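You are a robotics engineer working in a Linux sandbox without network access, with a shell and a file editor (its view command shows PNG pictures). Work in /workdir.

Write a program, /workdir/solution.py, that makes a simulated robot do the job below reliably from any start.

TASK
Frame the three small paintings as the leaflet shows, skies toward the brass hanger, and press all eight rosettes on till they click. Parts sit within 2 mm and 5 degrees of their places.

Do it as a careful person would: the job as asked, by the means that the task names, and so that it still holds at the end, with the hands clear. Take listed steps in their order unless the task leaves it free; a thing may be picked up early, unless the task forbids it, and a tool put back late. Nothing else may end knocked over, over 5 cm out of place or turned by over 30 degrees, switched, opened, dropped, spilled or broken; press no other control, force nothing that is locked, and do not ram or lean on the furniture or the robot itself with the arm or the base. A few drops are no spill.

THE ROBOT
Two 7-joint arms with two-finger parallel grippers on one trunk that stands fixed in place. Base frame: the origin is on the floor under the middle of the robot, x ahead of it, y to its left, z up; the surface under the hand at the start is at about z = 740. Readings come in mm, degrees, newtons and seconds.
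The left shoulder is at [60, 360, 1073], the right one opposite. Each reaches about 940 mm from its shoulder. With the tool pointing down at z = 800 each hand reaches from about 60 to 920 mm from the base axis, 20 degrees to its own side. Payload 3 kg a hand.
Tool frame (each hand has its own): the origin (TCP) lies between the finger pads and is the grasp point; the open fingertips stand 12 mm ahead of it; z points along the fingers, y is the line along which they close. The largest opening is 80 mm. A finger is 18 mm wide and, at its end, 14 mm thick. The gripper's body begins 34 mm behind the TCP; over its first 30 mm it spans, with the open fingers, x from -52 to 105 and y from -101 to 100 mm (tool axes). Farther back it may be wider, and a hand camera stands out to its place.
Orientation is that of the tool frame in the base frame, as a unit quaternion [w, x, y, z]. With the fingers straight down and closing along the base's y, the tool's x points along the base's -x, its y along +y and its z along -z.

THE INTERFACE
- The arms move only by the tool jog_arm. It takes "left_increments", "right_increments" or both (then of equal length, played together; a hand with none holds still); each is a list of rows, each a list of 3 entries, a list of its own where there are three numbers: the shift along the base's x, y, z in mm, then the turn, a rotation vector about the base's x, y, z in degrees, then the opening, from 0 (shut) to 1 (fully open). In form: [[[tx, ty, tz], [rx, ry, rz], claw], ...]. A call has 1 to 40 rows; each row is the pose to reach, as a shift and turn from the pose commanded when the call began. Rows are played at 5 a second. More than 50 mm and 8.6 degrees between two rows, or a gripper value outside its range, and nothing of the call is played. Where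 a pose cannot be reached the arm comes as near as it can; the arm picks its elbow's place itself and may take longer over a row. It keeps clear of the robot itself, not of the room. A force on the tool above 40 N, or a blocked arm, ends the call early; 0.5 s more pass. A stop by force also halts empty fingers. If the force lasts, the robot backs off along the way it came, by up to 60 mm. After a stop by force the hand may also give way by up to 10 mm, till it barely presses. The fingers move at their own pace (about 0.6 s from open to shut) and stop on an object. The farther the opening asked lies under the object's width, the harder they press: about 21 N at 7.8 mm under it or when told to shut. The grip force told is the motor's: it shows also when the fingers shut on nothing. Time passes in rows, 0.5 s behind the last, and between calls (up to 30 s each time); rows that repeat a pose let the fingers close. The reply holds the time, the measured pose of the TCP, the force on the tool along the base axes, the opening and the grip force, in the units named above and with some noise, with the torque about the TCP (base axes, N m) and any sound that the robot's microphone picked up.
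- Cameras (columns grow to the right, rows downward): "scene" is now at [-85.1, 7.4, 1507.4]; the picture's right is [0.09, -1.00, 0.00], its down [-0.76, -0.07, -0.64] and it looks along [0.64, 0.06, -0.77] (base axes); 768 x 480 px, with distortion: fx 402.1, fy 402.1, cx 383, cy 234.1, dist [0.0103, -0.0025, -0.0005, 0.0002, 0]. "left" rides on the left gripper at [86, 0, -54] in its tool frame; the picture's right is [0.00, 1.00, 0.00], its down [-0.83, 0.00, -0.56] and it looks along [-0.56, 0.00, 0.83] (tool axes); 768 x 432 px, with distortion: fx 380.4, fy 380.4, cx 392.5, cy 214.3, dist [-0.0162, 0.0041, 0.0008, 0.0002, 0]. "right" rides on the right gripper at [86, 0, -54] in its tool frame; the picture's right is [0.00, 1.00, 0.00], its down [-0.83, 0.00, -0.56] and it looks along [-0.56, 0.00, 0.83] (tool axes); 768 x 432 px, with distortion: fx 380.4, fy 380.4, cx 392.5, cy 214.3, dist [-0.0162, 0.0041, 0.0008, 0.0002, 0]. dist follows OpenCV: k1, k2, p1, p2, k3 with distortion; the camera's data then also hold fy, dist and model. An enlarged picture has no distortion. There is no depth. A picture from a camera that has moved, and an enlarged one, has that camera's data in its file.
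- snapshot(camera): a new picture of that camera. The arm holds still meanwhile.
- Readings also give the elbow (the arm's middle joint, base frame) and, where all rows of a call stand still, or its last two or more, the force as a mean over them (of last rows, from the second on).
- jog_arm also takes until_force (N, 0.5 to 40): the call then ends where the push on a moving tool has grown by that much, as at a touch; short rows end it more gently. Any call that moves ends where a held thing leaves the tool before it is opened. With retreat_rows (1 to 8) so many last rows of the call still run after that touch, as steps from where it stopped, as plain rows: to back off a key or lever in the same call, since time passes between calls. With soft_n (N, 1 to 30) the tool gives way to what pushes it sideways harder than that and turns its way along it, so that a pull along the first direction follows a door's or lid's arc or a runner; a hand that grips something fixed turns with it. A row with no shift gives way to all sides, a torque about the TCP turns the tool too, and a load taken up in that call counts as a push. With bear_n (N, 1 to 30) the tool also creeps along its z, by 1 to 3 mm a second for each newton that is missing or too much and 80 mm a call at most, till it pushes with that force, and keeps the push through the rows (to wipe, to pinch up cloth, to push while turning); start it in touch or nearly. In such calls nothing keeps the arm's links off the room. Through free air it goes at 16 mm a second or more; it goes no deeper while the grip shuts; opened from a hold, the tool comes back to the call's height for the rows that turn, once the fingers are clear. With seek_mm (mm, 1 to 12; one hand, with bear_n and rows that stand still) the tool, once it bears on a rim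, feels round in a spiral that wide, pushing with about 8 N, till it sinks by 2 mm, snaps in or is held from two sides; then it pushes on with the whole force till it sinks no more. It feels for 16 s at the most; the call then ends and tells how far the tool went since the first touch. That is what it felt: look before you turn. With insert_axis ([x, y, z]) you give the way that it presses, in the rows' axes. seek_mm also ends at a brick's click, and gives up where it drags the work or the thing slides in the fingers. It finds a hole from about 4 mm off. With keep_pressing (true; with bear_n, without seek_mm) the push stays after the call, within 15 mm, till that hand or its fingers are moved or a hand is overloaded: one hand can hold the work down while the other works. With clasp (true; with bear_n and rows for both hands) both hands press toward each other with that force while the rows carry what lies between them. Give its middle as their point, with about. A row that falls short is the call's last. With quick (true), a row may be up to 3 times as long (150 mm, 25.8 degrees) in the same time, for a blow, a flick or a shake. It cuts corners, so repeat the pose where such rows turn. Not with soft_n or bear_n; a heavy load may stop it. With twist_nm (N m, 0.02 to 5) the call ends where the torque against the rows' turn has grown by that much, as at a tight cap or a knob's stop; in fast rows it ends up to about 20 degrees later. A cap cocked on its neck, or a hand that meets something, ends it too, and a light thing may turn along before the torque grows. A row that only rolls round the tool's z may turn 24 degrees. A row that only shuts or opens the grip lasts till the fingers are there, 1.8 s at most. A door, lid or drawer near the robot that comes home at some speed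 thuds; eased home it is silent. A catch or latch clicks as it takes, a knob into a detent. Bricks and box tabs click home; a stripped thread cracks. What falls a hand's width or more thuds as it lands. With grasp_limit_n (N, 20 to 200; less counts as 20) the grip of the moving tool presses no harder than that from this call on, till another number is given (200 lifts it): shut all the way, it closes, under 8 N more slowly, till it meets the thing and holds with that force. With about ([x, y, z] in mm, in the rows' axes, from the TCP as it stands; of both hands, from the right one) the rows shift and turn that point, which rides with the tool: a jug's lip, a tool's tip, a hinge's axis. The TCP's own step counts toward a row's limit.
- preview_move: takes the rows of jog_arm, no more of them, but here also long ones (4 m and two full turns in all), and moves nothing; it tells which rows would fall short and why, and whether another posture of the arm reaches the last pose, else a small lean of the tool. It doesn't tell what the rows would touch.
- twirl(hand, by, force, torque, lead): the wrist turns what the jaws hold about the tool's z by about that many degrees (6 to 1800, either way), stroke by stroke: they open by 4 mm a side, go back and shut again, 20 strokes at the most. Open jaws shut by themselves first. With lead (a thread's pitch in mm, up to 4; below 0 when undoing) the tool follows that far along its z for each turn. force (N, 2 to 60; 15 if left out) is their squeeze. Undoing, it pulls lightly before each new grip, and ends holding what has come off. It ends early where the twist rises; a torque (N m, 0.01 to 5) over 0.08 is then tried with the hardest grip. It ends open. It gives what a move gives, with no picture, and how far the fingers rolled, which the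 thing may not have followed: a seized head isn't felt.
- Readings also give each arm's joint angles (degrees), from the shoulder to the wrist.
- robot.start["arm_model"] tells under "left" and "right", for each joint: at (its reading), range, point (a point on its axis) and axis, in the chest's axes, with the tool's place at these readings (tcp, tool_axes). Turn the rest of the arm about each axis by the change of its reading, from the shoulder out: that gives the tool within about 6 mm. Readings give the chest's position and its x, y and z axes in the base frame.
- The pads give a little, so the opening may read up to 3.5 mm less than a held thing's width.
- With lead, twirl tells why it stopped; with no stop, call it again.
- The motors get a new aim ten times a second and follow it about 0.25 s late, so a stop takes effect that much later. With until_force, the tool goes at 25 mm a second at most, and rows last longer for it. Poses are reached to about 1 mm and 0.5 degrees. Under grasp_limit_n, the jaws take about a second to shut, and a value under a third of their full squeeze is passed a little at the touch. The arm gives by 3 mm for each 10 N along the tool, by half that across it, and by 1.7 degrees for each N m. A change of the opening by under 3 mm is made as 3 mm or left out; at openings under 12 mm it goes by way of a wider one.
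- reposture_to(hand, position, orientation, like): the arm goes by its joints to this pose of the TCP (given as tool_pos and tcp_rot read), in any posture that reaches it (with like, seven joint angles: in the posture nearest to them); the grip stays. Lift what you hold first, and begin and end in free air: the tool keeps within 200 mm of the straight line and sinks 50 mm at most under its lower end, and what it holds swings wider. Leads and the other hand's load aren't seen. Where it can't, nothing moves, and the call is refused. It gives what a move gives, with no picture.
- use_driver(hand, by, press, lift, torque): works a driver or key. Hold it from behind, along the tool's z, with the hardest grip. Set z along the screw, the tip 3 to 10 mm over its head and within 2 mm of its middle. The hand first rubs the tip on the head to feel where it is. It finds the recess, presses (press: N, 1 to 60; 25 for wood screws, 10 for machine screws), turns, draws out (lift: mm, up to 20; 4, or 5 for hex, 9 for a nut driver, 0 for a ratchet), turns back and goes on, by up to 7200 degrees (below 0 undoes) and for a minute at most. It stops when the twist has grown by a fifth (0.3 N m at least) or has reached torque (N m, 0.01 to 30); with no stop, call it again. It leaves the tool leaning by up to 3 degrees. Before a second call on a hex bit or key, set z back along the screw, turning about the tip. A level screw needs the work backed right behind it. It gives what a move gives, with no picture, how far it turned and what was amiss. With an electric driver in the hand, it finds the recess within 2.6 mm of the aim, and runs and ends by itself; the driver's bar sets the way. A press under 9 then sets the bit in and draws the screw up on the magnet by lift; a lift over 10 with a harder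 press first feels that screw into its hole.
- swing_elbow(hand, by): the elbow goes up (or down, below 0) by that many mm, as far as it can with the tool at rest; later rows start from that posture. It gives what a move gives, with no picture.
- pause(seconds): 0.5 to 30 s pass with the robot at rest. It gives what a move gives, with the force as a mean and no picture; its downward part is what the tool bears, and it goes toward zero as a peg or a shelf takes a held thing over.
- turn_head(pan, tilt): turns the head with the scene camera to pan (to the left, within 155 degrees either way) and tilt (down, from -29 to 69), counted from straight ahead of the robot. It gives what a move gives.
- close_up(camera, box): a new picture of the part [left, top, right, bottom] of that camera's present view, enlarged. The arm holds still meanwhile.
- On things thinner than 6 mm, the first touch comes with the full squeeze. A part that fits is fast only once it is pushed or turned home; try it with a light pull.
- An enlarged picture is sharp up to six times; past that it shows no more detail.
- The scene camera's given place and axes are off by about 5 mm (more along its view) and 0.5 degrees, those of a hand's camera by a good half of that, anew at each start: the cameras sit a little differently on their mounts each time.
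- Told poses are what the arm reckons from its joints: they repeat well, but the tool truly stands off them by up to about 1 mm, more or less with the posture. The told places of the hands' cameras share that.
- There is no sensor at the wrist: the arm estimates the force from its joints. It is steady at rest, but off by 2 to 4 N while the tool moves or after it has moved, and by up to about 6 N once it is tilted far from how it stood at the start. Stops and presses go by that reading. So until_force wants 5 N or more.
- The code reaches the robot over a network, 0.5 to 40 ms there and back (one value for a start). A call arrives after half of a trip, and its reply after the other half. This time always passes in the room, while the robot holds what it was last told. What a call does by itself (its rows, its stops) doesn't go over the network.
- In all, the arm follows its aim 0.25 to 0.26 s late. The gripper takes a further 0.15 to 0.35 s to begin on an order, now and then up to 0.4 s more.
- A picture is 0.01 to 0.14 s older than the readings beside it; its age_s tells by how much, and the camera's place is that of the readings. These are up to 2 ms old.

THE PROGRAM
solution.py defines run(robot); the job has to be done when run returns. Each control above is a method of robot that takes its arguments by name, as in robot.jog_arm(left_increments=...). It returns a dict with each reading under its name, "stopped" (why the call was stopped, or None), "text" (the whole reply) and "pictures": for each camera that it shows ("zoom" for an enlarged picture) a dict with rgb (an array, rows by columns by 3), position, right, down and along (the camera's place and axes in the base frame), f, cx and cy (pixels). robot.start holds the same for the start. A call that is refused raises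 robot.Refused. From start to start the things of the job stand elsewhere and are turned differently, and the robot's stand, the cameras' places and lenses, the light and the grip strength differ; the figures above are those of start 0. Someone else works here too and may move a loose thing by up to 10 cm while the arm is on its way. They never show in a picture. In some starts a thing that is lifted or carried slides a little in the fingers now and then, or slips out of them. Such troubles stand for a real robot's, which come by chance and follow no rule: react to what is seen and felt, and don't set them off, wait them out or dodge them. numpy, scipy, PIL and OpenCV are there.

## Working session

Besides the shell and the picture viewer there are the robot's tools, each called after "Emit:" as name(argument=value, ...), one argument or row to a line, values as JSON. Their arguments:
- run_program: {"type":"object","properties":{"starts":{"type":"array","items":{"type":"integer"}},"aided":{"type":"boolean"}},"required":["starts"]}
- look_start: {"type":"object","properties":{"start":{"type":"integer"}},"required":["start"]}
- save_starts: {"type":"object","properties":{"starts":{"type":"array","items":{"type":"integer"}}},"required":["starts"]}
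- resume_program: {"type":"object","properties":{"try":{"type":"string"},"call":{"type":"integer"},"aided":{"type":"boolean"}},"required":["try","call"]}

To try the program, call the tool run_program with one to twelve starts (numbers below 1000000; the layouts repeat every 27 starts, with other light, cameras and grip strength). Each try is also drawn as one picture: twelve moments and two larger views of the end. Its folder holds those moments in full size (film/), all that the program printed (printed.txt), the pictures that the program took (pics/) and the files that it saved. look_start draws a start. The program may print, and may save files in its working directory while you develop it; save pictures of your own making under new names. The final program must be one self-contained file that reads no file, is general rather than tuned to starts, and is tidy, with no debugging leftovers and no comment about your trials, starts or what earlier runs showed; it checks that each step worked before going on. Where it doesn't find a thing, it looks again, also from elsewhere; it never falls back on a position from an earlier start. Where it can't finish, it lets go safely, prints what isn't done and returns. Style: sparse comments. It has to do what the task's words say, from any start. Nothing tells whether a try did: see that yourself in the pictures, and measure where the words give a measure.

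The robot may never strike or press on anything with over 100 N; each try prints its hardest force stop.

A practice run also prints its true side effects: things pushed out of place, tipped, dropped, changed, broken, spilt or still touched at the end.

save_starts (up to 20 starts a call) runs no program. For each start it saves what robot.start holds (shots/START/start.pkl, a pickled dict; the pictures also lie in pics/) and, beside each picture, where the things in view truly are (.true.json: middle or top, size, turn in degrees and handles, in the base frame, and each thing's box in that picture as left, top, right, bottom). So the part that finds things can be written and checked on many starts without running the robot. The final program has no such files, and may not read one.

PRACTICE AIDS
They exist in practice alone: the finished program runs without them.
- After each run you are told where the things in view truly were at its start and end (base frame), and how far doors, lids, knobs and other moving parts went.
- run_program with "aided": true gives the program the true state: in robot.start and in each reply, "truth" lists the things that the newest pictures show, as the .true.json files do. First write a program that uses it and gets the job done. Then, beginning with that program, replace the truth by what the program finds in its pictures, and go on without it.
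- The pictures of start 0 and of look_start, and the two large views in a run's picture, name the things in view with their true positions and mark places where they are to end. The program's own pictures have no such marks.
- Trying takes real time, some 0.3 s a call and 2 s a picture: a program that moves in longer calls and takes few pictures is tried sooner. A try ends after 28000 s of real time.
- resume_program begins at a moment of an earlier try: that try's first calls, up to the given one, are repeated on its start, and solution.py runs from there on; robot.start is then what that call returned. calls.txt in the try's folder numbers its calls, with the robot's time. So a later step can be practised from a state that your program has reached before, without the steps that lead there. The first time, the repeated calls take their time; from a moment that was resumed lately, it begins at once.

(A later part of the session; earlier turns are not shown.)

Emit:
run_program(
  starts=[62,63,64,65,66,67,68,69,70,71,72,73],
  aided=true,
)

```text
start 62: the program ran to its end; ended at 1079 s after 653 calls; force stops 0; side effects: none; picture: runs/040_start62/film.png
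truly, at the start (base frame, mm): small hill painting middle [629.0, -309.0, 744.0], turned -89.0 degrees; small field painting middle [408.0, -276.0, 744.0], turned 85.0 degrees; small moor painting middle [436.0, 28.0, 744.0], turned 82.0 degrees; long frame rail middle [469.0, 340.0, 749.0], turned 42.0 degrees; long frame rail middle [620.0, 341.0, 749.0], turned -93.0 degrees; short frame rail middle [745.0, 201.0, 749.0], turned 8.0 degrees; short frame rail middle [761.0, 344.0, 749.0], turned 178.0 degrees; short frame rail middle [491.0, 149.0, 749.0], turned 7.0 degrees; short frame rail middle [758.0, 433.0, 749.0], turned 5.0 degrees; brass rosette middle [800.0, -31.0, 747.0], turned -49.0 degrees; brass rosette middle [532.0, -155.0, 747.0], turned -87.0 degrees; brass rosette middle [804.0, -375.0, 747.0], turned -27.0 degrees; brass rosette middle [904.0, -229.0, 747.0], turned -26.0 degrees; brass rosette middle [640.0, -123.0, 747.0], turned 113.0 degrees; brass rosette middle [744.0, -308.0, 747.0], turned -126.0 degrees; brass rosette middle [494.0, -386.0, 747.0], turned 99.0 degrees
truly, at the end (base frame, mm): small hill painting middle [660.0, 105.0, 750.0], turned -90.0 degrees; small field painting middle [661.0, 30.0, 750.0], turned -90.0 degrees; small moor painting middle [660.0, -46.0, 750.0], turned -90.0 degrees; long frame rail middle [611.0, 30.0, 758.0], turned -90.0 degrees; long frame rail middle [710.0, 29.0, 758.0], turned -90.0 degrees; short frame rail middle [660.0, 67.0, 758.0], turned 0.0 degrees; short frame rail middle [661.0, -83.0, 758.0], turned -180.0 degrees; short frame rail middle [660.0, 142.0, 758.0], turned 0.0 degrees; short frame rail middle [661.0, -8.0, 758.0], turned 0.0 degrees; brass rosette middle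 [710.0, 67.0, 774.0], turned -58.0 degrees; brass rosette middle [610.0, -8.0, 774.0], turned -90.0 degrees; brass rosette middle [610.0, -83.0, 774.0], turned -19.0 degrees; brass rosette middle [710.0, -83.0, 774.0], turned -54.0 degrees; brass rosette middle [710.0, 142.0, 774.0], turned 55.0 degrees; brass rosette middle [610.0, 142.0, 774.0], turned -106.0 degrees; brass rosette middle [610.0, 67.0, 774.0], turned 145.0 degrees
68 the field painting slipped out of the fingers
155 the short rail slipped out of the fingers
446 the rosette slipped out of the fingers
The frame is assembled.

start 63: the program ran to its end; ended at 858 s after 560 calls; force stops 0; side effects: none; picture: runs/040_start63/film.png
truly, at the start (base frame, mm): small hill painting middle [388.0, -341.0, 744.0], turned -98.0 degrees; small field painting middle [853.0, -362.0, 744.0], turned -167.0 degrees; small moor painting middle [656.0, -484.0, 744.0], turned 88.0 degrees; long frame rail middle [356.0, 116.0, 749.0], turned 66.0 degrees; long frame rail middle [501.0, 75.0, 749.0], turned -76.0 degrees; short frame rail middle [674.0, 184.0, 749.0], turned -176.0 degrees; short frame rail middle [700.0, 369.0, 749.0], turned -32.0 degrees; short frame rail middle [674.0, 272.0, 749.0], turned 174.0 degrees; short frame rail middle [838.0, 182.0, 749.0], turned 84.0 degrees; brass rosette middle [615.0, -196.0, 747.0], turned -97.0 degrees; brass rosette middle [483.0, -163.0, 747.0], turned 173.0 degrees; brass rosette middle [527.0, -227.0, 747.0], turned 88.0 degrees; brass rosette middle [789.0, -279.0, 747.0], turned -163.0 degrees; brass rosette middle [788.0, 52.0, 747.0], turned 44.0 degrees; brass rosette middle [588.0, -249.0, 747.0], turned -177.0 degrees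; brass rosette middle [583.0, -366.0, 747.0], turned -95.0 degrees
truly, at the end (base frame, mm): small hill painting middle [660.0, 55.0, 750.0], turned -90.0 degrees; small field painting middle [660.0, -20.0, 750.0], turned -90.0 degrees; small moor painting middle [660.0, -95.0, 750.0], turned -90.0 degrees; long frame rail middle [610.0, -20.0, 758.0], turned 90.0 degrees; long frame rail middle [710.0, -20.0, 758.0], turned -90.0 degrees; short frame rail middle [659.0, -58.0, 758.0], turned 180.0 degrees; short frame rail middle [660.0, 92.0, 758.0], turned 0.0 degrees; short frame rail middle [660.0, 17.0, 758.0], turned 180.0 degrees; short frame rail middle [660.0, -133.0, 758.0], turned 0.0 degrees; brass rosette middle [710.0, -133.0, 774.0], turned -160.0 degrees; brass rosette middle [710.0, 17.0, 774.0], turned 162.0 degrees; brass rosette middle [710.0, -58.0, 774.0], turned 90.0 degrees; brass rosette middle [610.0, -58.0, 774.0], turned -161.0 degrees; brass rosette middle [610.0, -133.0, 774.0], turned -90.0 degrees; brass rosette middle [610.0, 17.0, 774.0], turned -163.0 degrees; brass rosette middle [610.0, 92.0, 774.0], turned -72.0 degrees
The frame is assembled.

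start 64: the program ran to its end; ended at 356 s after 106 calls; force stops 0; side effects: none; picture: runs/040_start64/film.png
truly, at the start (base frame, mm): small hill painting middle [762.0, -308.0, 744.0], turned -161.0 degrees; small field painting middle [639.0, -454.0, 744.0], turned 104.0 degrees; small moor painting middle [505.0, -92.0, 744.0], turned 30.0 degrees; long frame rail middle [579.0, 336.0, 749.0], turned 88.0 degrees; long frame rail middle [636.0, 319.0, 749.0], turned -88.0 degrees; short frame rail middle [467.0, 101.0, 749.0], turned -9.0 degrees; short frame rail middle [778.0, 243.0, 749.0], turned -30.0 degrees; short frame rail middle [874.0, 377.0, 749.0], turned 7.0 degrees; short frame rail middle [780.0, 507.0, 749.0], turned -63.0 degrees; brass rosette middle [772.0, -154.0, 747.0], turned 38.0 degrees; brass rosette middle [721.0, -229.0, 747.0], turned 165.0 degrees; brass rosette middle [659.0, -145.0, 747.0], turned 169.0 degrees; brass rosette middle [593.0, -328.0, 747.0], turned 119.0 degrees; brass rosette middle [788.0, -210.0, 747.0], turned -161.0 degrees; brass rosette middle [838.0, -61.0, 747.0], turned -49.0 degrees; brass rosette middle [724.0, -156.0, 747.0], turned 59.0 degrees
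truly, at the end (base frame, mm): small hill painting middle [762.0, -308.0, 744.0], turned -161.0 degrees; small field painting middle [639.0, -454.0, 744.0], turned 104.0 degrees; small moor painting middle [505.0, -92.0, 744.0], turned 30.0 degrees; long frame rail middle [579.0, 336.0, 749.0], turned 88.0 degrees; long frame rail middle [636.0, 319.0, 749.0], turned -88.0 degrees; short frame rail middle [467.0, 101.0, 749.0], turned -9.0 degrees; short frame rail middle [778.0, 243.0, 749.0], turned -30.0 degrees; short frame rail middle [874.0, 377.0, 749.0], turned 7.0 degrees; short frame rail middle [780.0, 507.0, 749.0], turned -63.0 degrees; brass rosette middle [772.0, -154.0, 747.0], turned 38.0 degrees; brass rosette middle [721.0, -229.0, 747.0], turned 165.0 degrees; brass rosette middle [659.0, -145.0, 747.0], turned 169.0 degrees; brass rosette middle [593.0, -328.0, 747.0], turned 119.0 degrees; brass rosette middle [788.0, -210.0, 747.0], turned -161.0 degrees; brass rosette middle [838.0, -61.0, 747.0], turned -49.0 degrees; brass rosette middle [724.0, -156.0, 747.0], turned 59.0 degrees
32 the left arm did not get there: None
44 the left arm did not get there: None
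54 the left arm did not get there: None
59 the right arm did not get there: None
64 the left arm did not get there: None
69 the left arm did not get there: None
74 the right arm did not get there: None
79 the left arm did not get there: None
84 the right arm did not get there: None
89 the right arm did not get there: None
94 the right arm did not get there: None
99 the left arm did not get there: None
104 the right arm did not get there: None
Not done: 1 x hill painting not fitted, 1 x field painting not fitted, 1 x moor painting not fitted, 2 x long rail not fitted, 4 x short rail not fitted, 8 x rosette not fitted

start 65: the program ran to its end; ended at 1093 s after 482 calls; force stops 0; side effects: none; picture: runs/040_start65/film.png
truly, at the start (base frame, mm): small hill painting middle [531.0, -399.0, 744.0], turned 111.0 degrees; small field painting middle [604.0, -263.0, 744.0], turned -49.0 degrees; small moor painting middle [474.0, -106.0, 744.0], turned 69.0 degrees; long frame rail middle [554.0, 367.0, 749.0], turned -90.0 degrees; long frame rail middle [621.0, 338.0, 749.0], turned -97.0 degrees; short frame rail middle [777.0, 222.0, 749.0], turned 7.0 degrees; short frame rail middle [708.0, 483.0, 749.0], turned -112.0 degrees; short frame rail middle [762.0, 324.0, 749.0], turned 4.0 degrees; short frame rail middle [411.0, 395.0, 749.0], turned 97.0 degrees; brass rosette middle [503.0, 104.0, 747.0], turned -154.0 degrees; brass rosette middle [759.0, -310.0, 747.0], turned -103.0 degrees; brass rosette middle [835.0, -445.0, 747.0], turned -177.0 degrees; brass rosette middle [796.0, -82.0, 747.0], turned -107.0 degrees; brass rosette middle [653.0, -135.0, 747.0], turned -14.0 degrees; brass rosette middle [731.0, -249.0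, 747.0], turned 107.0 degrees; brass rosette middle [615.0, -434.0, 747.0], turned -69.0 degrees
truly, at the end (base frame, mm): small hill painting middle [660.0, 105.0, 750.0], turned -89.0 degrees; small field painting middle [660.0, 31.0, 750.0], turned -90.0 degrees; small moor painting middle [566.0, -36.0, 750.0], turned 134.0 degrees; long frame rail middle [554.0, 367.0, 749.0], turned -90.0 degrees; long frame rail middle [621.0, 338.0, 749.0], turned -97.0 degrees; short frame rail middle [777.0, 222.0, 749.0], turned 7.0 degrees; short frame rail middle [708.0, 483.0, 749.0], turned -112.0 degrees; short frame rail middle [762.0, 324.0, 749.0], turned 4.0 degrees; short frame rail middle [411.0, 395.0, 749.0], turned 97.0 degrees; brass rosette middle [503.0, 104.0, 747.0], turned -154.0 degrees; brass rosette middle [759.0, -310.0, 747.0], turned -103.0 degrees; brass rosette middle [835.0, -445.0, 747.0], turned -177.0 degrees; brass rosette middle [796.0, -82.0, 747.0], turned -107.0 degrees; brass rosette middle [653.0, -135.0, 747.0], turned -14.0 degrees; brass rosette middle [731.0, -249.0, 747.0], turned 107.0 degrees; brass rosette middle [615.0, -434.0, 747.0], turned -69.0 degrees
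70 the moor painting slipped out of the fingers
95 the fingers did not close on the moor painting alone
162 the hill painting slipped out of the fingers
272 the next part is not to be seen or cannot be gripped
288 the next part is not to be seen or cannot be gripped
302 the next part is not to be seen or cannot be gripped
325 the next part is not to be seen or cannot be gripped
339 the next part is not to be seen or cannot be gripped
355 the next part is not to be seen or cannot be gripped
369 the next part is not to be seen or cannot be gripped
392 the next part is not to be seen or cannot be gripped
406 the next part is not to be seen or cannot be gripped
422 the next part is not to be seen or cannot be gripped
436 the next part is not to be seen or cannot be gripped
452 the next part is not to be seen or cannot be gripped
466 the next part is not to be seen or cannot be gripped
482 the next part is not to be seen or cannot be gripped
Not done: 1 x moor painting not fitted, 2 x long rail not fitted, 4 x short rail not fitted, 8 x rosette not fitted

start 66: the program ran to its end; ended at 1062 s after 639 calls; force stops 0; side effects: none; picture: runs/040_start66/film.png
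truly, at the start (base frame, mm): small hill painting middle [671.0, -258.0, 744.0], turned 37.0 degrees; small field painting middle [464.0, -169.0, 744.0], turned -163.0 degrees; small moor painting middle [490.0, -15.0, 744.0], turned 1.0 degrees; long frame rail middle [443.0, 241.0, 749.0], turned -70.0 degrees; long frame rail middle [581.0, 395.0, 749.0], turned -109.0 degrees; short frame rail middle [891.0, 481.0, 749.0], turned 3.0 degrees; short frame rail middle [706.0, 218.0, 749.0], turned 179.0 degrees; short frame rail middle [769.0, 349.0, 749.0], turned -12.0 degrees; short frame rail middle [775.0, 423.0, 749.0], turned -5.0 degrees; brass rosette middle [495.0, -398.0, 747.0], turned 79.0 degrees; brass rosette middle [906.0, -265.0, 747.0], turned 173.0 degrees; brass rosette middle [782.0, -246.0, 747.0], turned -168.0 degrees; brass rosette middle [593.0, -343.0, 747.0], turned 111.0 degrees; brass rosette middle [826.0, -184.0, 747.0], turned 173.0 degrees; brass rosette middle [696.0, -126.0, 747.0], turned 114.0 degrees; brass rosette middle [824.0, -329.0, 747.0], turned 27.0 degrees
truly, at the end (base frame, mm): small hill painting middle [660.0, 105.0, 750.0], turned -90.0 degrees; small field painting middle [660.0, 30.0, 750.0], turned -90.0 degrees; small moor painting middle [660.0, -44.0, 750.0], turned -90.0 degrees; long frame rail middle [610.0, 30.0, 758.0], turned -90.0 degrees; long frame rail middle [710.0, 30.0, 758.0], turned -90.0 degrees; short frame rail middle [661.0, 143.0, 758.0], turned 0.0 degrees; short frame rail middle [660.0, -7.0, 758.0], turned 180.0 degrees; short frame rail middle [660.0, -82.0, 758.0], turned 0.0 degrees; short frame rail middle [660.0, 68.0, 758.0], turned 0.0 degrees; brass rosette middle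 [610.0, -7.0, 774.0], turned 54.0 degrees; brass rosette middle [710.0, -82.0, 774.0], turned 159.0 degrees; brass rosette middle [610.0, 68.0, 774.0], turned -142.0 degrees; brass rosette middle [710.0, -7.0, 774.0], turned 127.0 degrees; brass rosette middle [710.0, 68.0, 774.0], turned 160.0 degrees; brass rosette middle [710.0, 143.0, 774.0], turned 20.0 degrees; brass rosette middle [610.0, -82.0, 774.0], turned 5.0 degrees
241 the short rail does not lie as it seemed to
The frame is assembled.

start 67: the program ran to its end; ended at 1220 s after 687 calls; force stops 0; side effects: none; picture: runs/040_start67/film.png
truly, at the start (base frame, mm): small hill painting middle [681.0, -244.0, 744.0], turned 90.0 degrees; small field painting middle [543.0, -458.0, 744.0], turned -45.0 degrees; small moor painting middle [448.0, -84.0, 744.0], turned -67.0 degrees; long frame rail middle [445.0, 287.0, 749.0], turned 80.0 degrees; long frame rail middle [797.0, 460.0, 749.0], turned -162.0 degrees; short frame rail middle [522.0, 83.0, 749.0], turned -95.0 degrees; short frame rail middle [838.0, 299.0, 749.0], turned 2.0 degrees; short frame rail middle [778.0, 362.0, 749.0], turned -2.0 degrees; short frame rail middle [549.0, 293.0, 749.0], turned 66.0 degrees; brass rosette middle [640.0, -386.0, 747.0], turned 142.0 degrees; brass rosette middle [701.0, -343.0, 747.0], turned 1.0 degrees; brass rosette middle [755.0, -341.0, 747.0], turned 153.0 degrees; brass rosette middle [739.0, -176.0, 747.0], turned 12.0 degrees; brass rosette middle [845.0, -306.0, 747.0], turned -27.0 degrees; brass rosette middle [542.0, -35.0, 747.0], turned -2.0 degrees; brass rosette middle [908.0, -212.0, 747.0], turned -97.0 degrees
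truly, at the end (base frame, mm): small hill painting middle [661.0, 105.0, 750.0], turned -90.0 degrees; small field painting middle [661.0, 30.0, 750.0], turned -90.0 degrees; small moor painting middle [661.0, -45.0, 750.0], turned -90.0 degrees; long frame rail middle [710.0, 30.0, 758.0], turned 90.0 degrees; long frame rail middle [610.0, 30.0, 758.0], turned 90.0 degrees; short frame rail middle [661.0, -8.0, 758.0], turned 0.0 degrees; short frame rail middle [660.0, 142.0, 758.0], turned 0.0 degrees; short frame rail middle [660.0, -83.0, 758.0], turned 0.0 degrees; short frame rail middle [660.0, 67.0, 758.0], turned -180.0 degrees; brass rosette middle [710.0, -8.0, 774.0], turned 128.0 degrees; brass rosette middle [610.0, 67.0, 774.0], turned -2.0 degrees; brass rosette middle [710.0, -83.0, 774.0], turned 173.0 degrees; brass rosette middle [611.0, 142.0, 774.0], turned 41.0 degrees; brass rosette middle [710.0, 67.0, 774.0], turned -15.0 degrees; brass rosette middle [711.0, 142.0, 774.0], turned 19.0 degrees; brass rosette middle [908.0, -212.0, 747.0], turned -97.0 degrees
527 the rosette needs another grip
542 the next part is not to be seen or cannot be gripped
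554 the next part is not to be seen or cannot be gripped
567 the next part is not to be seen or cannot be gripped
579 the next part is not to be seen or cannot be gripped
591 the next part is not to be seen or cannot be gripped
604 the next part is not to be seen or cannot be gripped
616 the next part is not to be seen or cannot be gripped
628 the next part is not to be seen or cannot be gripped
640 the next part is not to be seen or cannot be gripped
652 the next part is not to be seen or cannot be gripped
663 the next part is not to be seen or cannot be gripped
675 the next part is not to be seen or cannot be gripped
687 the next part is not to be seen or cannot be gripped
Not done: 1 x rosette not fitted

start 68: the program ran to its end; ended at 860 s after 553 calls; force stops 0; side effects: none; picture: runs/040_start68/film.png
truly, at the start (base frame, mm): small hill painting middle [360.0, -91.0, 744.0], turned 176.0 degrees; small field painting middle [666.0, -88.0, 744.0], turned 100.0 degrees; small moor painting middle [522.0, -85.0, 744.0], turned -105.0 degrees; long frame rail middle [460.0, 257.0, 749.0], turned -86.0 degrees; long frame rail middle [590.0, 485.0, 749.0], turned -82.0 degrees; short frame rail middle [728.0, 329.0, 749.0], turned -5.0 degrees; short frame rail middle [766.0, 396.0, 749.0], turned -3.0 degrees; short frame rail middle [772.0, 601.0, 749.0], turned 15.0 degrees; short frame rail middle [875.0, 480.0, 749.0], turned 1.0 degrees; brass rosette middle [548.0, 64.0, 747.0], turned 97.0 degrees; brass rosette middle [645.0, -342.0, 747.0], turned 152.0 degrees; brass rosette middle [702.0, -165.0, 747.0], turned -175.0 degrees; brass rosette middle [605.0, -168.0, 747.0], turned -156.0 degrees; brass rosette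 middle [774.0, -362.0, 747.0], turned -11.0 degrees; brass rosette middle [651.0, -217.0, 747.0], turned 64.0 degrees; brass rosette middle [700.0, -302.0, 747.0], turned 87.0 degrees
truly, at the end (base frame, mm): small hill painting middle [660.0, 206.0, 750.0], turned -90.0 degrees; small field painting middle [660.0, 131.0, 750.0], turned -90.0 degrees; small moor painting middle [659.0, 56.0, 750.0], turned -90.0 degrees; long frame rail middle [610.0, 130.0, 758.0], turned -90.0 degrees; long frame rail middle [710.0, 131.0, 758.0], turned -90.0 degrees; short frame rail middle [660.0, 93.0, 758.0], turned 0.0 degrees; short frame rail middle [660.0, 18.0, 758.0], turned 0.0 degrees; short frame rail middle [660.0, 168.0, 758.0], turned 0.0 degrees; short frame rail middle [660.0, 243.0, 758.0], turned 0.0 degrees; brass rosette middle [610.0, 243.0, 774.0], turned 127.0 degrees; brass rosette middle [610.0, 18.0, 774.0], turned -180.0 degrees; brass rosette middle [710.0, 93.0, 774.0], turned -161.0 degrees; brass rosette middle [710.0, 168.0, 774.0], turned -163.0 degrees; brass rosette middle [710.0, 18.0, 774.0], turned -21.0 degrees; brass rosette middle [610.0, 93.0, 774.0], turned 70.0 degrees; brass rosette middle [610.0, 168.0, 774.0], turned 108.0 degrees
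119 the long rail does not lie as it seemed to
The frame is assembled.

start 69: the program ran to its end; ended at 958 s after 588 calls; force stops 0; side effects: none; picture: runs/040_start69/film.png
truly, at the start (base frame, mm): small hill painting middle [593.0, -186.0, 744.0], turned 133.0 degrees; small field painting middle [700.0, -444.0, 744.0], turned 43.0 degrees; small moor painting middle [870.0, -235.0, 744.0], turned -132.0 degrees; long frame rail middle [432.0, 337.0, 749.0], turned 77.0 degrees; long frame rail middle [600.0, 385.0, 749.0], turned -86.0 degrees; short frame rail middle [544.0, -1.0, 749.0], turned -84.0 degrees; short frame rail middle [802.0, 198.0, 749.0], turned -82.0 degrees; short frame rail middle [827.0, 340.0, 749.0], turned 8.0 degrees; short frame rail middle [852.0, 533.0, 749.0], turned 68.0 degrees; brass rosette middle [719.0, -256.0, 747.0], turned -176.0 degrees; brass rosette middle [720.0, -132.0, 747.0], turned 84.0 degrees; brass rosette middle [645.0, -102.0, 747.0], turned -30.0 degrees; brass rosette middle [747.0, -197.0, 747.0], turned 80.0 degrees; brass rosette middle [821.0, 47.0, 747.0], turned -7.0 degrees; brass rosette middle [649.0, -278.0, 747.0], turned -162.0 degrees; brass rosette middle [459.0, -184.0, 747.0], turned 118.0 degrees
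truly, at the end (base frame, mm): small hill painting middle [659.0, 156.0, 750.0], turned -90.0 degrees; small field painting middle [660.0, 81.0, 750.0], turned -90.0 degrees; small moor painting middle [659.0, 5.0, 750.0], turned -90.0 degrees; long frame rail middle [709.0, 80.0, 758.0], turned 90.0 degrees; long frame rail middle [610.0, 80.0, 758.0], turned -90.0 degrees; short frame rail middle [660.0, -32.0, 758.0], turned 0.0 degrees; short frame rail middle [659.0, 193.0, 758.0], turned 0.0 degrees; short frame rail middle [660.0, 43.0, 758.0], turned 0.0 degrees; short frame rail middle [659.0, 118.0, 758.0], turned -180.0 degrees; brass rosette middle [610.0, 43.0, 774.0], turned 180.0 degrees; brass rosette middle [610.0, 118.0, 774.0], turned 109.0 degrees; brass rosette middle [710.0, 193.0, 774.0], turned -23.0 degrees; brass rosette middle [710.0, 43.0, 774.0], turned 53.0 degrees; brass rosette middle [710.0, 118.0, 774.0], turned 21.0 degrees; brass rosette middle [710.0, -32.0, 774.0], turned -155.0 degrees; brass rosette middle [610.0, -32.0, 774.0], turned 124.0 degrees
The frame is assembled.

start 70: the program ran to its end; ended at 892 s after 577 calls; force stops 0; side effects: none; picture: runs/040_start70/film.png
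truly, at the start (base frame, mm): small hill painting middle [475.0, 60.0, 744.0], turned 39.0 degrees; small field painting middle [755.0, -141.0, 744.0], turned -116.0 degrees; small moor painting middle [505.0, -158.0, 744.0], turned -35.0 degrees; long frame rail middle [477.0, 296.0, 749.0], turned 122.0 degrees; long frame rail middle [613.0, 385.0, 749.0], turned -89.0 degrees; short frame rail middle [746.0, 276.0, 749.0], turned -5.0 degrees; short frame rail middle [788.0, 347.0, 749.0], turned 175.0 degrees; short frame rail middle [816.0, 425.0, 749.0], turned 3.0 degrees; short frame rail middle [698.0, 554.0, 749.0], turned -100.0 degrees; brass rosette middle [861.0, -376.0, 747.0], turned 38.0 degrees; brass rosette middle [615.0, -316.0, 747.0], turned -20.0 degrees; brass rosette middle [395.0, -129.0, 747.0], turned -110.0 degrees; brass rosette middle [545.0, -412.0, 747.0], turned 154.0 degrees; brass rosette middle [819.0, -47.0, 747.0], turned -19.0 degrees; brass rosette middle [848.0, -252.0, 747.0], turned -124.0 degrees; brass rosette middle [580.0, -109.0, 747.0], turned 175.0 degrees
truly, at the end (base frame, mm): small hill painting middle [660.0, 155.0, 750.0], turned -90.0 degrees; small field painting middle [659.0, 81.0, 750.0], turned -90.0 degrees; small moor painting middle [659.0, 5.0, 750.0], turned -90.0 degrees; long frame rail middle [610.0, 81.0, 758.0], turned 90.0 degrees; long frame rail middle [709.0, 80.0, 758.0], turned -90.0 degrees; short frame rail middle [659.0, 43.0, 758.0], turned 0.0 degrees; short frame rail middle [659.0, -32.0, 758.0], turned -180.0 degrees; short frame rail middle [659.0, 193.0, 758.0], turned 0.0 degrees; short frame rail middle [659.0, 118.0, 758.0], turned 0.0 degrees; brass rosette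 middle [710.0, -32.0, 774.0], turned 17.0 degrees; brass rosette middle [610.0, 118.0, 774.0], turned -4.0 degrees; brass rosette middle [609.0, 193.0, 774.0], turned -88.0 degrees; brass rosette middle [610.0, 43.0, 774.0], turned 177.0 degrees; brass rosette middle [710.0, 118.0, 774.0], turned -33.0 degrees; brass rosette middle [710.0, 43.0, 774.0], turned -126.0 degrees; brass rosette middle [709.0, 193.0, 774.0], turned -162.0 degrees
535 the rosette slipped out of the fingers
The frame is assembled.

start 71: the program ran to its end; ended at 1071 s after 667 calls; force stops 0; side effects: none; picture: runs/040_start71/film.png
truly, at the start (base frame, mm): small hill painting middle [501.0, -44.0, 744.0], turned -31.0 degrees; small field painting middle [570.0, -432.0, 744.0], turned 100.0 degrees; small moor painting middle [466.0, -229.0, 744.0], turned -65.0 degrees; long frame rail middle [591.0, 417.0, 749.0], turned 95.0 degrees; long frame rail middle [482.0, 274.0, 749.0], turned -79.0 degrees; short frame rail middle [792.0, 238.0, 749.0], turned 6.0 degrees; short frame rail middle [797.0, 327.0, 749.0], turned 172.0 degrees; short frame rail middle [784.0, 489.0, 749.0], turned 160.0 degrees; short frame rail middle [724.0, 399.0, 749.0], turned -5.0 degrees; brass rosette middle [559.0, 43.0, 747.0], turned -108.0 degrees; brass rosette middle [664.0, -189.0, 747.0], turned -102.0 degrees; brass rosette middle [698.0, -266.0, 747.0], turned 158.0 degrees; brass rosette middle [575.0, -245.0, 747.0], turned -110.0 degrees; brass rosette middle [684.0, -341.0, 747.0], turned 160.0 degrees; brass rosette middle [691.0, -142.0, 747.0], turned -120.0 degrees; brass rosette middle [892.0, -308.0, 747.0], turned 42.0 degrees
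truly, at the end (base frame, mm): small hill painting middle [661.0, 105.0, 750.0], turned -90.0 degrees; small field painting middle [661.0, 30.0, 750.0], turned -90.0 degrees; small moor painting middle [660.0, -45.0, 750.0], turned -90.0 degrees; long frame rail middle [610.0, 30.0, 758.0], turned 90.0 degrees; long frame rail middle [710.0, 30.0, 758.0], turned -90.0 degrees; short frame rail middle [660.0, -7.0, 758.0], turned 0.0 degrees; short frame rail middle [660.0, 67.0, 758.0], turned -180.0 degrees; short frame rail middle [660.0, 143.0, 758.0], turned 180.0 degrees; short frame rail middle [660.0, -82.0, 758.0], turned 0.0 degrees; brass rosette middle [710.0, 143.0, 774.0], turned -126.0 degrees; brass rosette middle [610.0, -82.0, 774.0], turned -130.0 degrees; brass rosette middle [610.0, -7.0, 774.0], turned 161.0 degrees; brass rosette middle [710.0, -82.0, 774.0], turned -128.0 degrees; brass rosette middle [610.0, 68.0, 774.0], turned 179.0 degrees; brass rosette middle [610.0, 143.0, 774.0], turned -159.0 degrees; brass rosette middle [710.0, 68.0, 774.0], turned 18.0 degrees
93 the field painting is not where it was
568 the rosette needs another grip
The frame is assembled.

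start 72: the program ran to its end; ended at 1052 s after 674 calls; force stops 1, the hardest at 40 N; side effects: none; picture: runs/040_start72/film.png
truly, at the start (base frame, mm): small hill painting middle [747.0, -395.0, 744.0], turned -71.0 degrees; small field painting middle [583.0, -385.0, 744.0], turned 122.0 degrees; small moor painting middle [463.0, -28.0, 744.0], turned -76.0 degrees; long frame rail middle [534.0, 449.0, 749.0], turned 99.0 degrees; long frame rail middle [762.0, 589.0, 749.0], turned 172.0 degrees; short frame rail middle [683.0, 250.0, 749.0], turned 6.0 degrees; short frame rail middle [727.0, 335.0, 749.0], turned 8.0 degrees; short frame rail middle [748.0, 404.0, 749.0], turned -3.0 degrees; short frame rail middle [715.0, 517.0, 749.0], turned -1.0 degrees; brass rosette middle [663.0, -281.0, 747.0], turned 177.0 degrees; brass rosette middle [445.0, -107.0, 747.0], turned -71.0 degrees; brass rosette middle [752.0, -278.0, 747.0], turned -17.0 degrees; brass rosette middle [618.0, -268.0, 747.0], turned -75.0 degrees; brass rosette middle [682.0, -156.0, 747.0], turned 59.0 degrees; brass rosette middle [764.0, -228.0, 747.0], turned -18.0 degrees; brass rosette middle [561.0, -184.0, 747.0], turned 93.0 degrees
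truly, at the end (base frame, mm): small hill painting middle [660.0, 156.0, 750.0], turned -90.0 degrees; small field painting middle [660.0, 81.0, 750.0], turned -90.0 degrees; small moor painting middle [661.0, 5.0, 750.0], turned -90.0 degrees; long frame rail middle [610.0, 80.0, 758.0], turned 90.0 degrees; long frame rail middle [710.0, 81.0, 758.0], turned 90.0 degrees; short frame rail middle [660.0, 193.0, 758.0], turned 0.0 degrees; short frame rail middle [660.0, 118.0, 758.0], turned 0.0 degrees; short frame rail middle [661.0, 43.0, 758.0], turned 0.0 degrees; short frame rail middle [661.0, -32.0, 758.0], turned 0.0 degrees; brass rosette middle [611.0, -32.0, 774.0], turned -161.0 degrees; brass rosette middle [610.0, 193.0, 774.0], turned -56.0 degrees; brass rosette middle [610.0, 43.0, 774.0], turned -1.0 degrees; brass rosette middle [710.0, 118.0, 774.0], turned -16.0 degrees; brass rosette middle [610.0, 118.0, 774.0], turned 75.0 degrees; brass rosette middle [710.0, 43.0, 774.0], turned -18.0 degrees; brass rosette middle [711.0, -32.0, 774.0], turned 90.0 degrees
89 the field painting does not sit right
410 the rosette slipped out of the fingers
The frame is assembled.

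start 73: the program ran to its end; ended at 909 s after 602 calls; force stops 0; side effects: none; picture: runs/040_start73/film.png
truly, at the start (base frame, mm): small hill painting middle [627.0, -221.0, 744.0], turned 175.0 degrees; small field painting middle [722.0, -188.0, 744.0], turned 23.0 degrees; small moor painting middle [590.0, -325.0, 744.0], turned 93.0 degrees; long frame rail middle [518.0, 139.0, 749.0], turned -85.0 degrees; long frame rail middle [596.0, 385.0, 749.0], turned -84.0 degrees; short frame rail middle [730.0, 199.0, 749.0], turned 11.0 degrees; short frame rail middle [782.0, 489.0, 749.0], turned -25.0 degrees; short frame rail middle [853.0, 269.0, 749.0], turned -6.0 degrees; short frame rail middle [872.0, 380.0, 749.0], turned 13.0 degrees; brass rosette middle [791.0, 50.0, 747.0], turned -11.0 degrees; brass rosette middle [690.0, -371.0, 747.0], turned 67.0 degrees; brass rosette middle [391.0, -342.0, 747.0], turned 129.0 degrees; brass rosette middle [754.0, -293.0, 747.0], turned 123.0 degrees; brass rosette middle [560.0, -80.0, 747.0], turned -58.0 degrees; brass rosette middle [794.0, -113.0, 747.0], turned 60.0 degrees; brass rosette middle [500.0, -133.0, 747.0], turned -44.0 degrees
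truly, at the end (base frame, mm): small hill painting middle [660.0, 105.0, 750.0], turned -90.0 degrees; small field painting middle [660.0, 29.0, 750.0], turned -90.0 degrees; small moor painting middle [661.0, -45.0, 750.0], turned -90.0 degrees; long frame rail middle [610.0, 30.0, 758.0], turned -90.0 degrees; long frame rail middle [711.0, 30.0, 758.0], turned -90.0 degrees; short frame rail middle [660.0, -8.0, 758.0], turned 0.0 degrees; short frame rail middle [660.0, -83.0, 758.0], turned 0.0 degrees; short frame rail middle [660.0, 67.0, 758.0], turned 0.0 degrees; short frame rail middle [661.0, 142.0, 758.0], turned 0.0 degrees; brass rosette middle [711.0, -83.0, 774.0], turned -74.0 degrees; brass rosette middle [711.0, -8.0, 774.0], turned 53.0 degrees; brass rosette middle [611.0, -8.0, 774.0], turned 124.0 degrees; brass rosette middle [610.0, 67.0, 774.0], turned 130.0 degrees; brass rosette middle [610.0, 142.0, 774.0], turned -58.0 degrees; brass rosette middle [710.0, 67.0, 774.0], turned 55.0 degrees; brass rosette middle [710.0, 142.0, 774.0], turned -21.0 degrees
The frame is assembled.
```

```bash
cd /workdir && pkill -f "seq 1 400"; awk '{print $1}' tmp/memlog.txt | sort -n | tail -1; awk '{print $NF}' tmp/memlog.txt | sort -n | head -1; head -60 runs/040_start64/log.txt | cut -c1-210
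```

```text
300808
1392
  #1 jog_ l n26 [-216.44  487.5   -50.48]  -> [358.7, 630.5, 1002.4] w 80.1 F [0.4, -0.5, -0.3] t 5.8 
  #2 jog_ l n2 [-8.7 19.5 -2.4]  -> [349.7, 649.7, 999.8] w 80.1 F [0.4, -0.1, 0.9] t 6.8 
  #3 jog_ r n19 [-189.5 -315.6  -48.3]  -> [349.7, -649.8, 1000.0] w 80.1 F [-0.1, -0.4, 0.4] t 11.1 
    fit1 find_board board q 0.84 d [ -9.44 -14.17  -3.87  -0.03  -0.12   0.01] at [710.56  34.83 736.13   0.01] 
    fit2 find_board board q 0.84 d [-9.44 13.82 -3.87 -0.03 -0.13  0.01] at [710.56  34.82 736.13   0.01] 
    fit3 find_board board q 0.34 d [-12.7  -11.93  -0.76   0.21   0.03   0.28] at [707.3   49.07 739.24   0.28] 
    fit4 find_board board q 0.29 d [-14.51   8.26   0.99  -0.25   0.13  -0.27] at [705.49  17.26 740.99  -0.27] 
    fit5 find_leaflet leaflet q 0.59 d [ 27.1  -15.23   2.84  -0.09  -0.18  -2.33] at [897.68 -50.36 742.84  -2.32] 
    fit6 find_leaflet leaflet q 0.95 d [33.19 15.35  1.77 -0.63 -0.27 -3.42] at [903.75  50.22 741.77  -3.41] 
    fit7 find_leaflet leaflet q 0.58 d [33.38 43.07  3.61  0.17 -0.05 -1.84] at [903.92 147.94 743.61  -1.83] 
    fit8 find_leaflet leaflet q 0.59 d [-27.78 -15.22   2.77  -0.09  -0.2   -2.33] at [897.8  -50.35 742.77  -2.32] 
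    fit9 find_leaflet leaflet q 0.95 d [-21.67  15.35   1.7   -0.62  -0.3   -3.42] at [903.88  50.22 741.7   -3.41] 
    fit10 find_leaflet leaflet q 0.57 d [-20.11  42.8    2.74  -0.2   -0.09  -2.51] at [905.42 147.67 742.74  -2.5 ] 
  #7 jog_ l n26 [ 242.15 -482.76  -77.97]  -> [592.1, 167.0, 922.3] w 80.1 F [0.1, -0.1, 1.5] t 18.7 
  #8 jog_ l n8 [  67.55 -135.23  -22.3 ]  -> [660.1, 31.7, 898.9] w 80.1 F [-0.8, 1.2, 0.8] t 20.8 
    fit11 calibrate_hand board q 0.87 d [ 0.41 -5.83 -6.54  0.05 -0.04 -0.05] at [710.97  29.   733.46  -0.03] 
  #10 jog_ l n15 [34.33 51.51  1.1 ]  -> [694.9, 83.4, 900.6] w 80.1 F [0.2, 1.5, -0.3] t 24.6 
    fit12 calibrate_hand board q 0.86 d [-2.54 -6.03 -6.5  -0.01  0.07 -0.02] at [708.02  28.8  733.5   -0.01] 
  #12 jog_ l n15 [ 58.22 -20.47  -0.6 ]  -> [752.3, 62.7, 900.5] w 80.1 F [-0.6, 0.8, 0.4] t 28.4 
    fit13 calibrate_hand board q 0.85 d [-3.66 -3.46 -6.49  0.08  0.18 -0.08] at [706.9   31.36 733.51  -0.06] 
  #14 jog_ l n26 [-304.77  444.92   75.38]  -> [447.7, 508.0, 974.9] w 80.1 F [-0.1, 0.6, -0.1] t 34.4 
  #15 jog_ l n9 [-97.7 142.   25.1]  -> [350.0, 649.8, 1000.2] w 80.1 F [1.0, 0.1, -0.2] t 36.8 
  #16 repo l n1 0  -> [350.4, 649.9, 999.8] w 80.1 F [0.9, 0.9, 0.3] t 38.4 
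  #17 jog_ r n26 [221.34 488.22 -71.43]  -> [571.7, -161.8, 928.7] w 80.1 F [0.1, 0.7, 1.2] t 44.2 
  #18 jog_ r n11 [ 87.87 195.51 -28.7 ]  -> [659.2, 33.4, 900.2] w 80.1 F [0.0, -0.7, -0.7] t 46.9 
    fit14 calibrate_hand board q 0.89 d [-2.83 -2.93  5.92  0.19  0.17  0.04] at [707.73  31.9  745.92   0.06] 
  #20 jog_ r n15 [ 39.24 -48.11  -0.2 ]  -> [698.4, -14.8, 900.3] w 80.1 F [1.0, -1.4, -1.0] t 50.7 
    fit15 calibrate_hand board q 0.88 d [-1.02 -7.54  5.78 -0.18  0.2   0.01] at [709.55  27.29 745.78   0.02] 
  #22 jog_ r n15 [56.88 25.1  -0.3 ]  -> [755.2, 10.2, 899.2] w 80.1 F [1.1, 0.6, -0.2] t 54.5 
    fit16 calibrate_hand board q 0.88 d [ 3.09 -6.35  6.06 -0.27  0.01  0.08] at [713.65  28.48 746.06   0.09] 
  #24 jog_ r n26 [-281.39 -458.47   70.  ]  -> [474.2, -448.0, 970.0] w 80.1 F [0.4, 0.7, 0.8] t 60.5 
  #25 jog_ r n12 [-124.2 -202.    30. ]  -> [349.7, -650.4, 999.6] w 80.1 F [0.8, -0.5, -0.5] t 63.4 
  #26 repo r n1 0  -> [349.8, -649.6, 999.5] w 80.1 F [1.5, -0.3, -0.4] t 65.1 
    fit17 calibrate_head board q 0.83 d [ 0.1   3.98 -3.67 -0.04 -0.11 -0.01] at [710.33  34.77 736.33   0.01] 
calibrate_head scene error [ 1.15 -0.86 -2.04  0.08  0.15  0.  ] (8.4s)
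    fit18 find_leaflet leaflet q 0.61 d [ 29.6  -15.94   5.61   0.02  -0.26  -1.93] at [899.87 -55.06 745.61  -1.9 ] 
    fit19 find_leaflet leaflet q 0.96 d [34.18 14.65  4.9  -0.66 -0.67 -3.42] at [904.4   45.53 744.9   -3.39] 
    fit20 find_leaflet leaflet q 0.39 d [35.22 42.03 -0.71  0.09  0.27 -1.46] at [905.39 142.92 739.29  -1.43] 
    fit21 find_leaflet leaflet q 0.62 d [-24.56 -15.88   5.2    0.    -0.35  -1.99] at [900.71 -55.   745.2   -1.96] 
    fit22 find_leaflet leaflet q 0.93 d [-18.8   12.18   4.11   0.45  -0.33  -1.07] at [906.42  43.06 744.11  -1.04] 
    fit23 find_leaflet leaflet q 0.59 d [-18.21  42.4    5.34  -0.31  -0.48  -2.61] at [906.96 143.28 745.34  -2.58] 
prepare (array([710.23,  30.79, 740.  ,   0.  ,   0.  ,   0.03]), array([194.18,  14.65,   0.  ,   0.  ,   0.  ,  -3.42]), ['hill painting', 'field painting', 'moor painting'], [array([ 1.49,  2.35, -6.23, -0.0
  #32 jog_ l n26 [ -75.68 -531.   -119.83]  -> [304.8, 320.8, 926.0] w 80.1 F [-0.1, -0.4, 0.8] t 76.0 
SETBACK the left arm did not get there: None
  #33 jog_ l n18 [ 45.2 329.2  74. ]  -> [349.6, 649.6, 1000.2] w 80.1 F [-0.5, -1.1, 0.8] t 80.1 
  #34 repo l n1 0  -> [349.7, 649.9, 999.5] w 80.1 F [0.7, -0.1, -0.3] t 84.0 
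  #37 jog_ r n26 [ -64.97  528.59 -119.58]  -> [284.8, -120.9, 880.3] w 80.1 F [0.7, -1.2, 0.1] t 95.5 
  #38 jog_ r n6 [-12.96 105.61 -24.3 ]  -> [272.3, -15.6, 856.1] w 80.1 F [1.2, -0.6, -1.1] t 97.6 
  #40 jog_ r n13 [-9.06 -4.11 -0.1 ]  -> [262.7, -19.6, 855.9] w 80.1 F [0.2, 0.0, -0.4] t 107.0 
    fit24 <genexpr> short rail q 0.13 d [-0.19  0.46 -0.06 -0.91  1.25 -1.44] at [263.25 -29.09 767.37 -88.5 ] 
    fit25 <genexpr> short rail q 0.45 d [-0.47  0.06  0.75 -0.12  0.34  0.02] at [262.97 -29.32 766.59 -90.04] 
    fit26 <genexpr> short rail q 0.15 d [ 0.31  0.43 -1.86  0.3  -0.14  1.62] at [274.67 -19.86 766.58 177.42] 
    fit27 <genexpr> short rail q 0.53 d [-0.41  1.41  0.19 -0.9  -0.14 -0.52] at [ 272.62  -20.72  765.95 -176.28] 
    fit28 <genexpr> short rail q 0.14 d [ 0.5   2.71 -1.37 -0.58  0.71  0.44] at [274.25 -14.56 759.09  -2.85] 
    fit29 <genexpr> short rail q 0.69 d [ 0.54 -0.45  0.53  0.29 -0.07  0.84] at [272.36 -14.75 762.11   5.54] 
    fit30 <genexpr> short rail q 0.18 d [-0.7   0.28  0.32 -0.23  0.22  0.53] at [272.74  -9.46 757.89   0.83] 
    fit31 <genexpr> short rail q 0.67 d [-1.32  0.37 -0.19 -0.   -0.02  0.57] at [273.25 -10.04 757.71   4.41] 
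    fit32 <genexpr> short rail q 0.14 d [-0.53  0.95  1.49 -1.18 -1.62  0.73] at [267.83 -27.06 766.17  65.99] 
    fit33 <genexpr> short rail q 0.46 d [-1.57 -1.71 -1.36  0.71 -0.3   1.05] at [266.09 -28.88 763.18  64.86] 
    fit34 <genexpr> short rail q 0.18 d [ 2.14  0.37  0.77  0.3  -0.42  0.52] at [265.48   0.04 747.68  90.11] 
```

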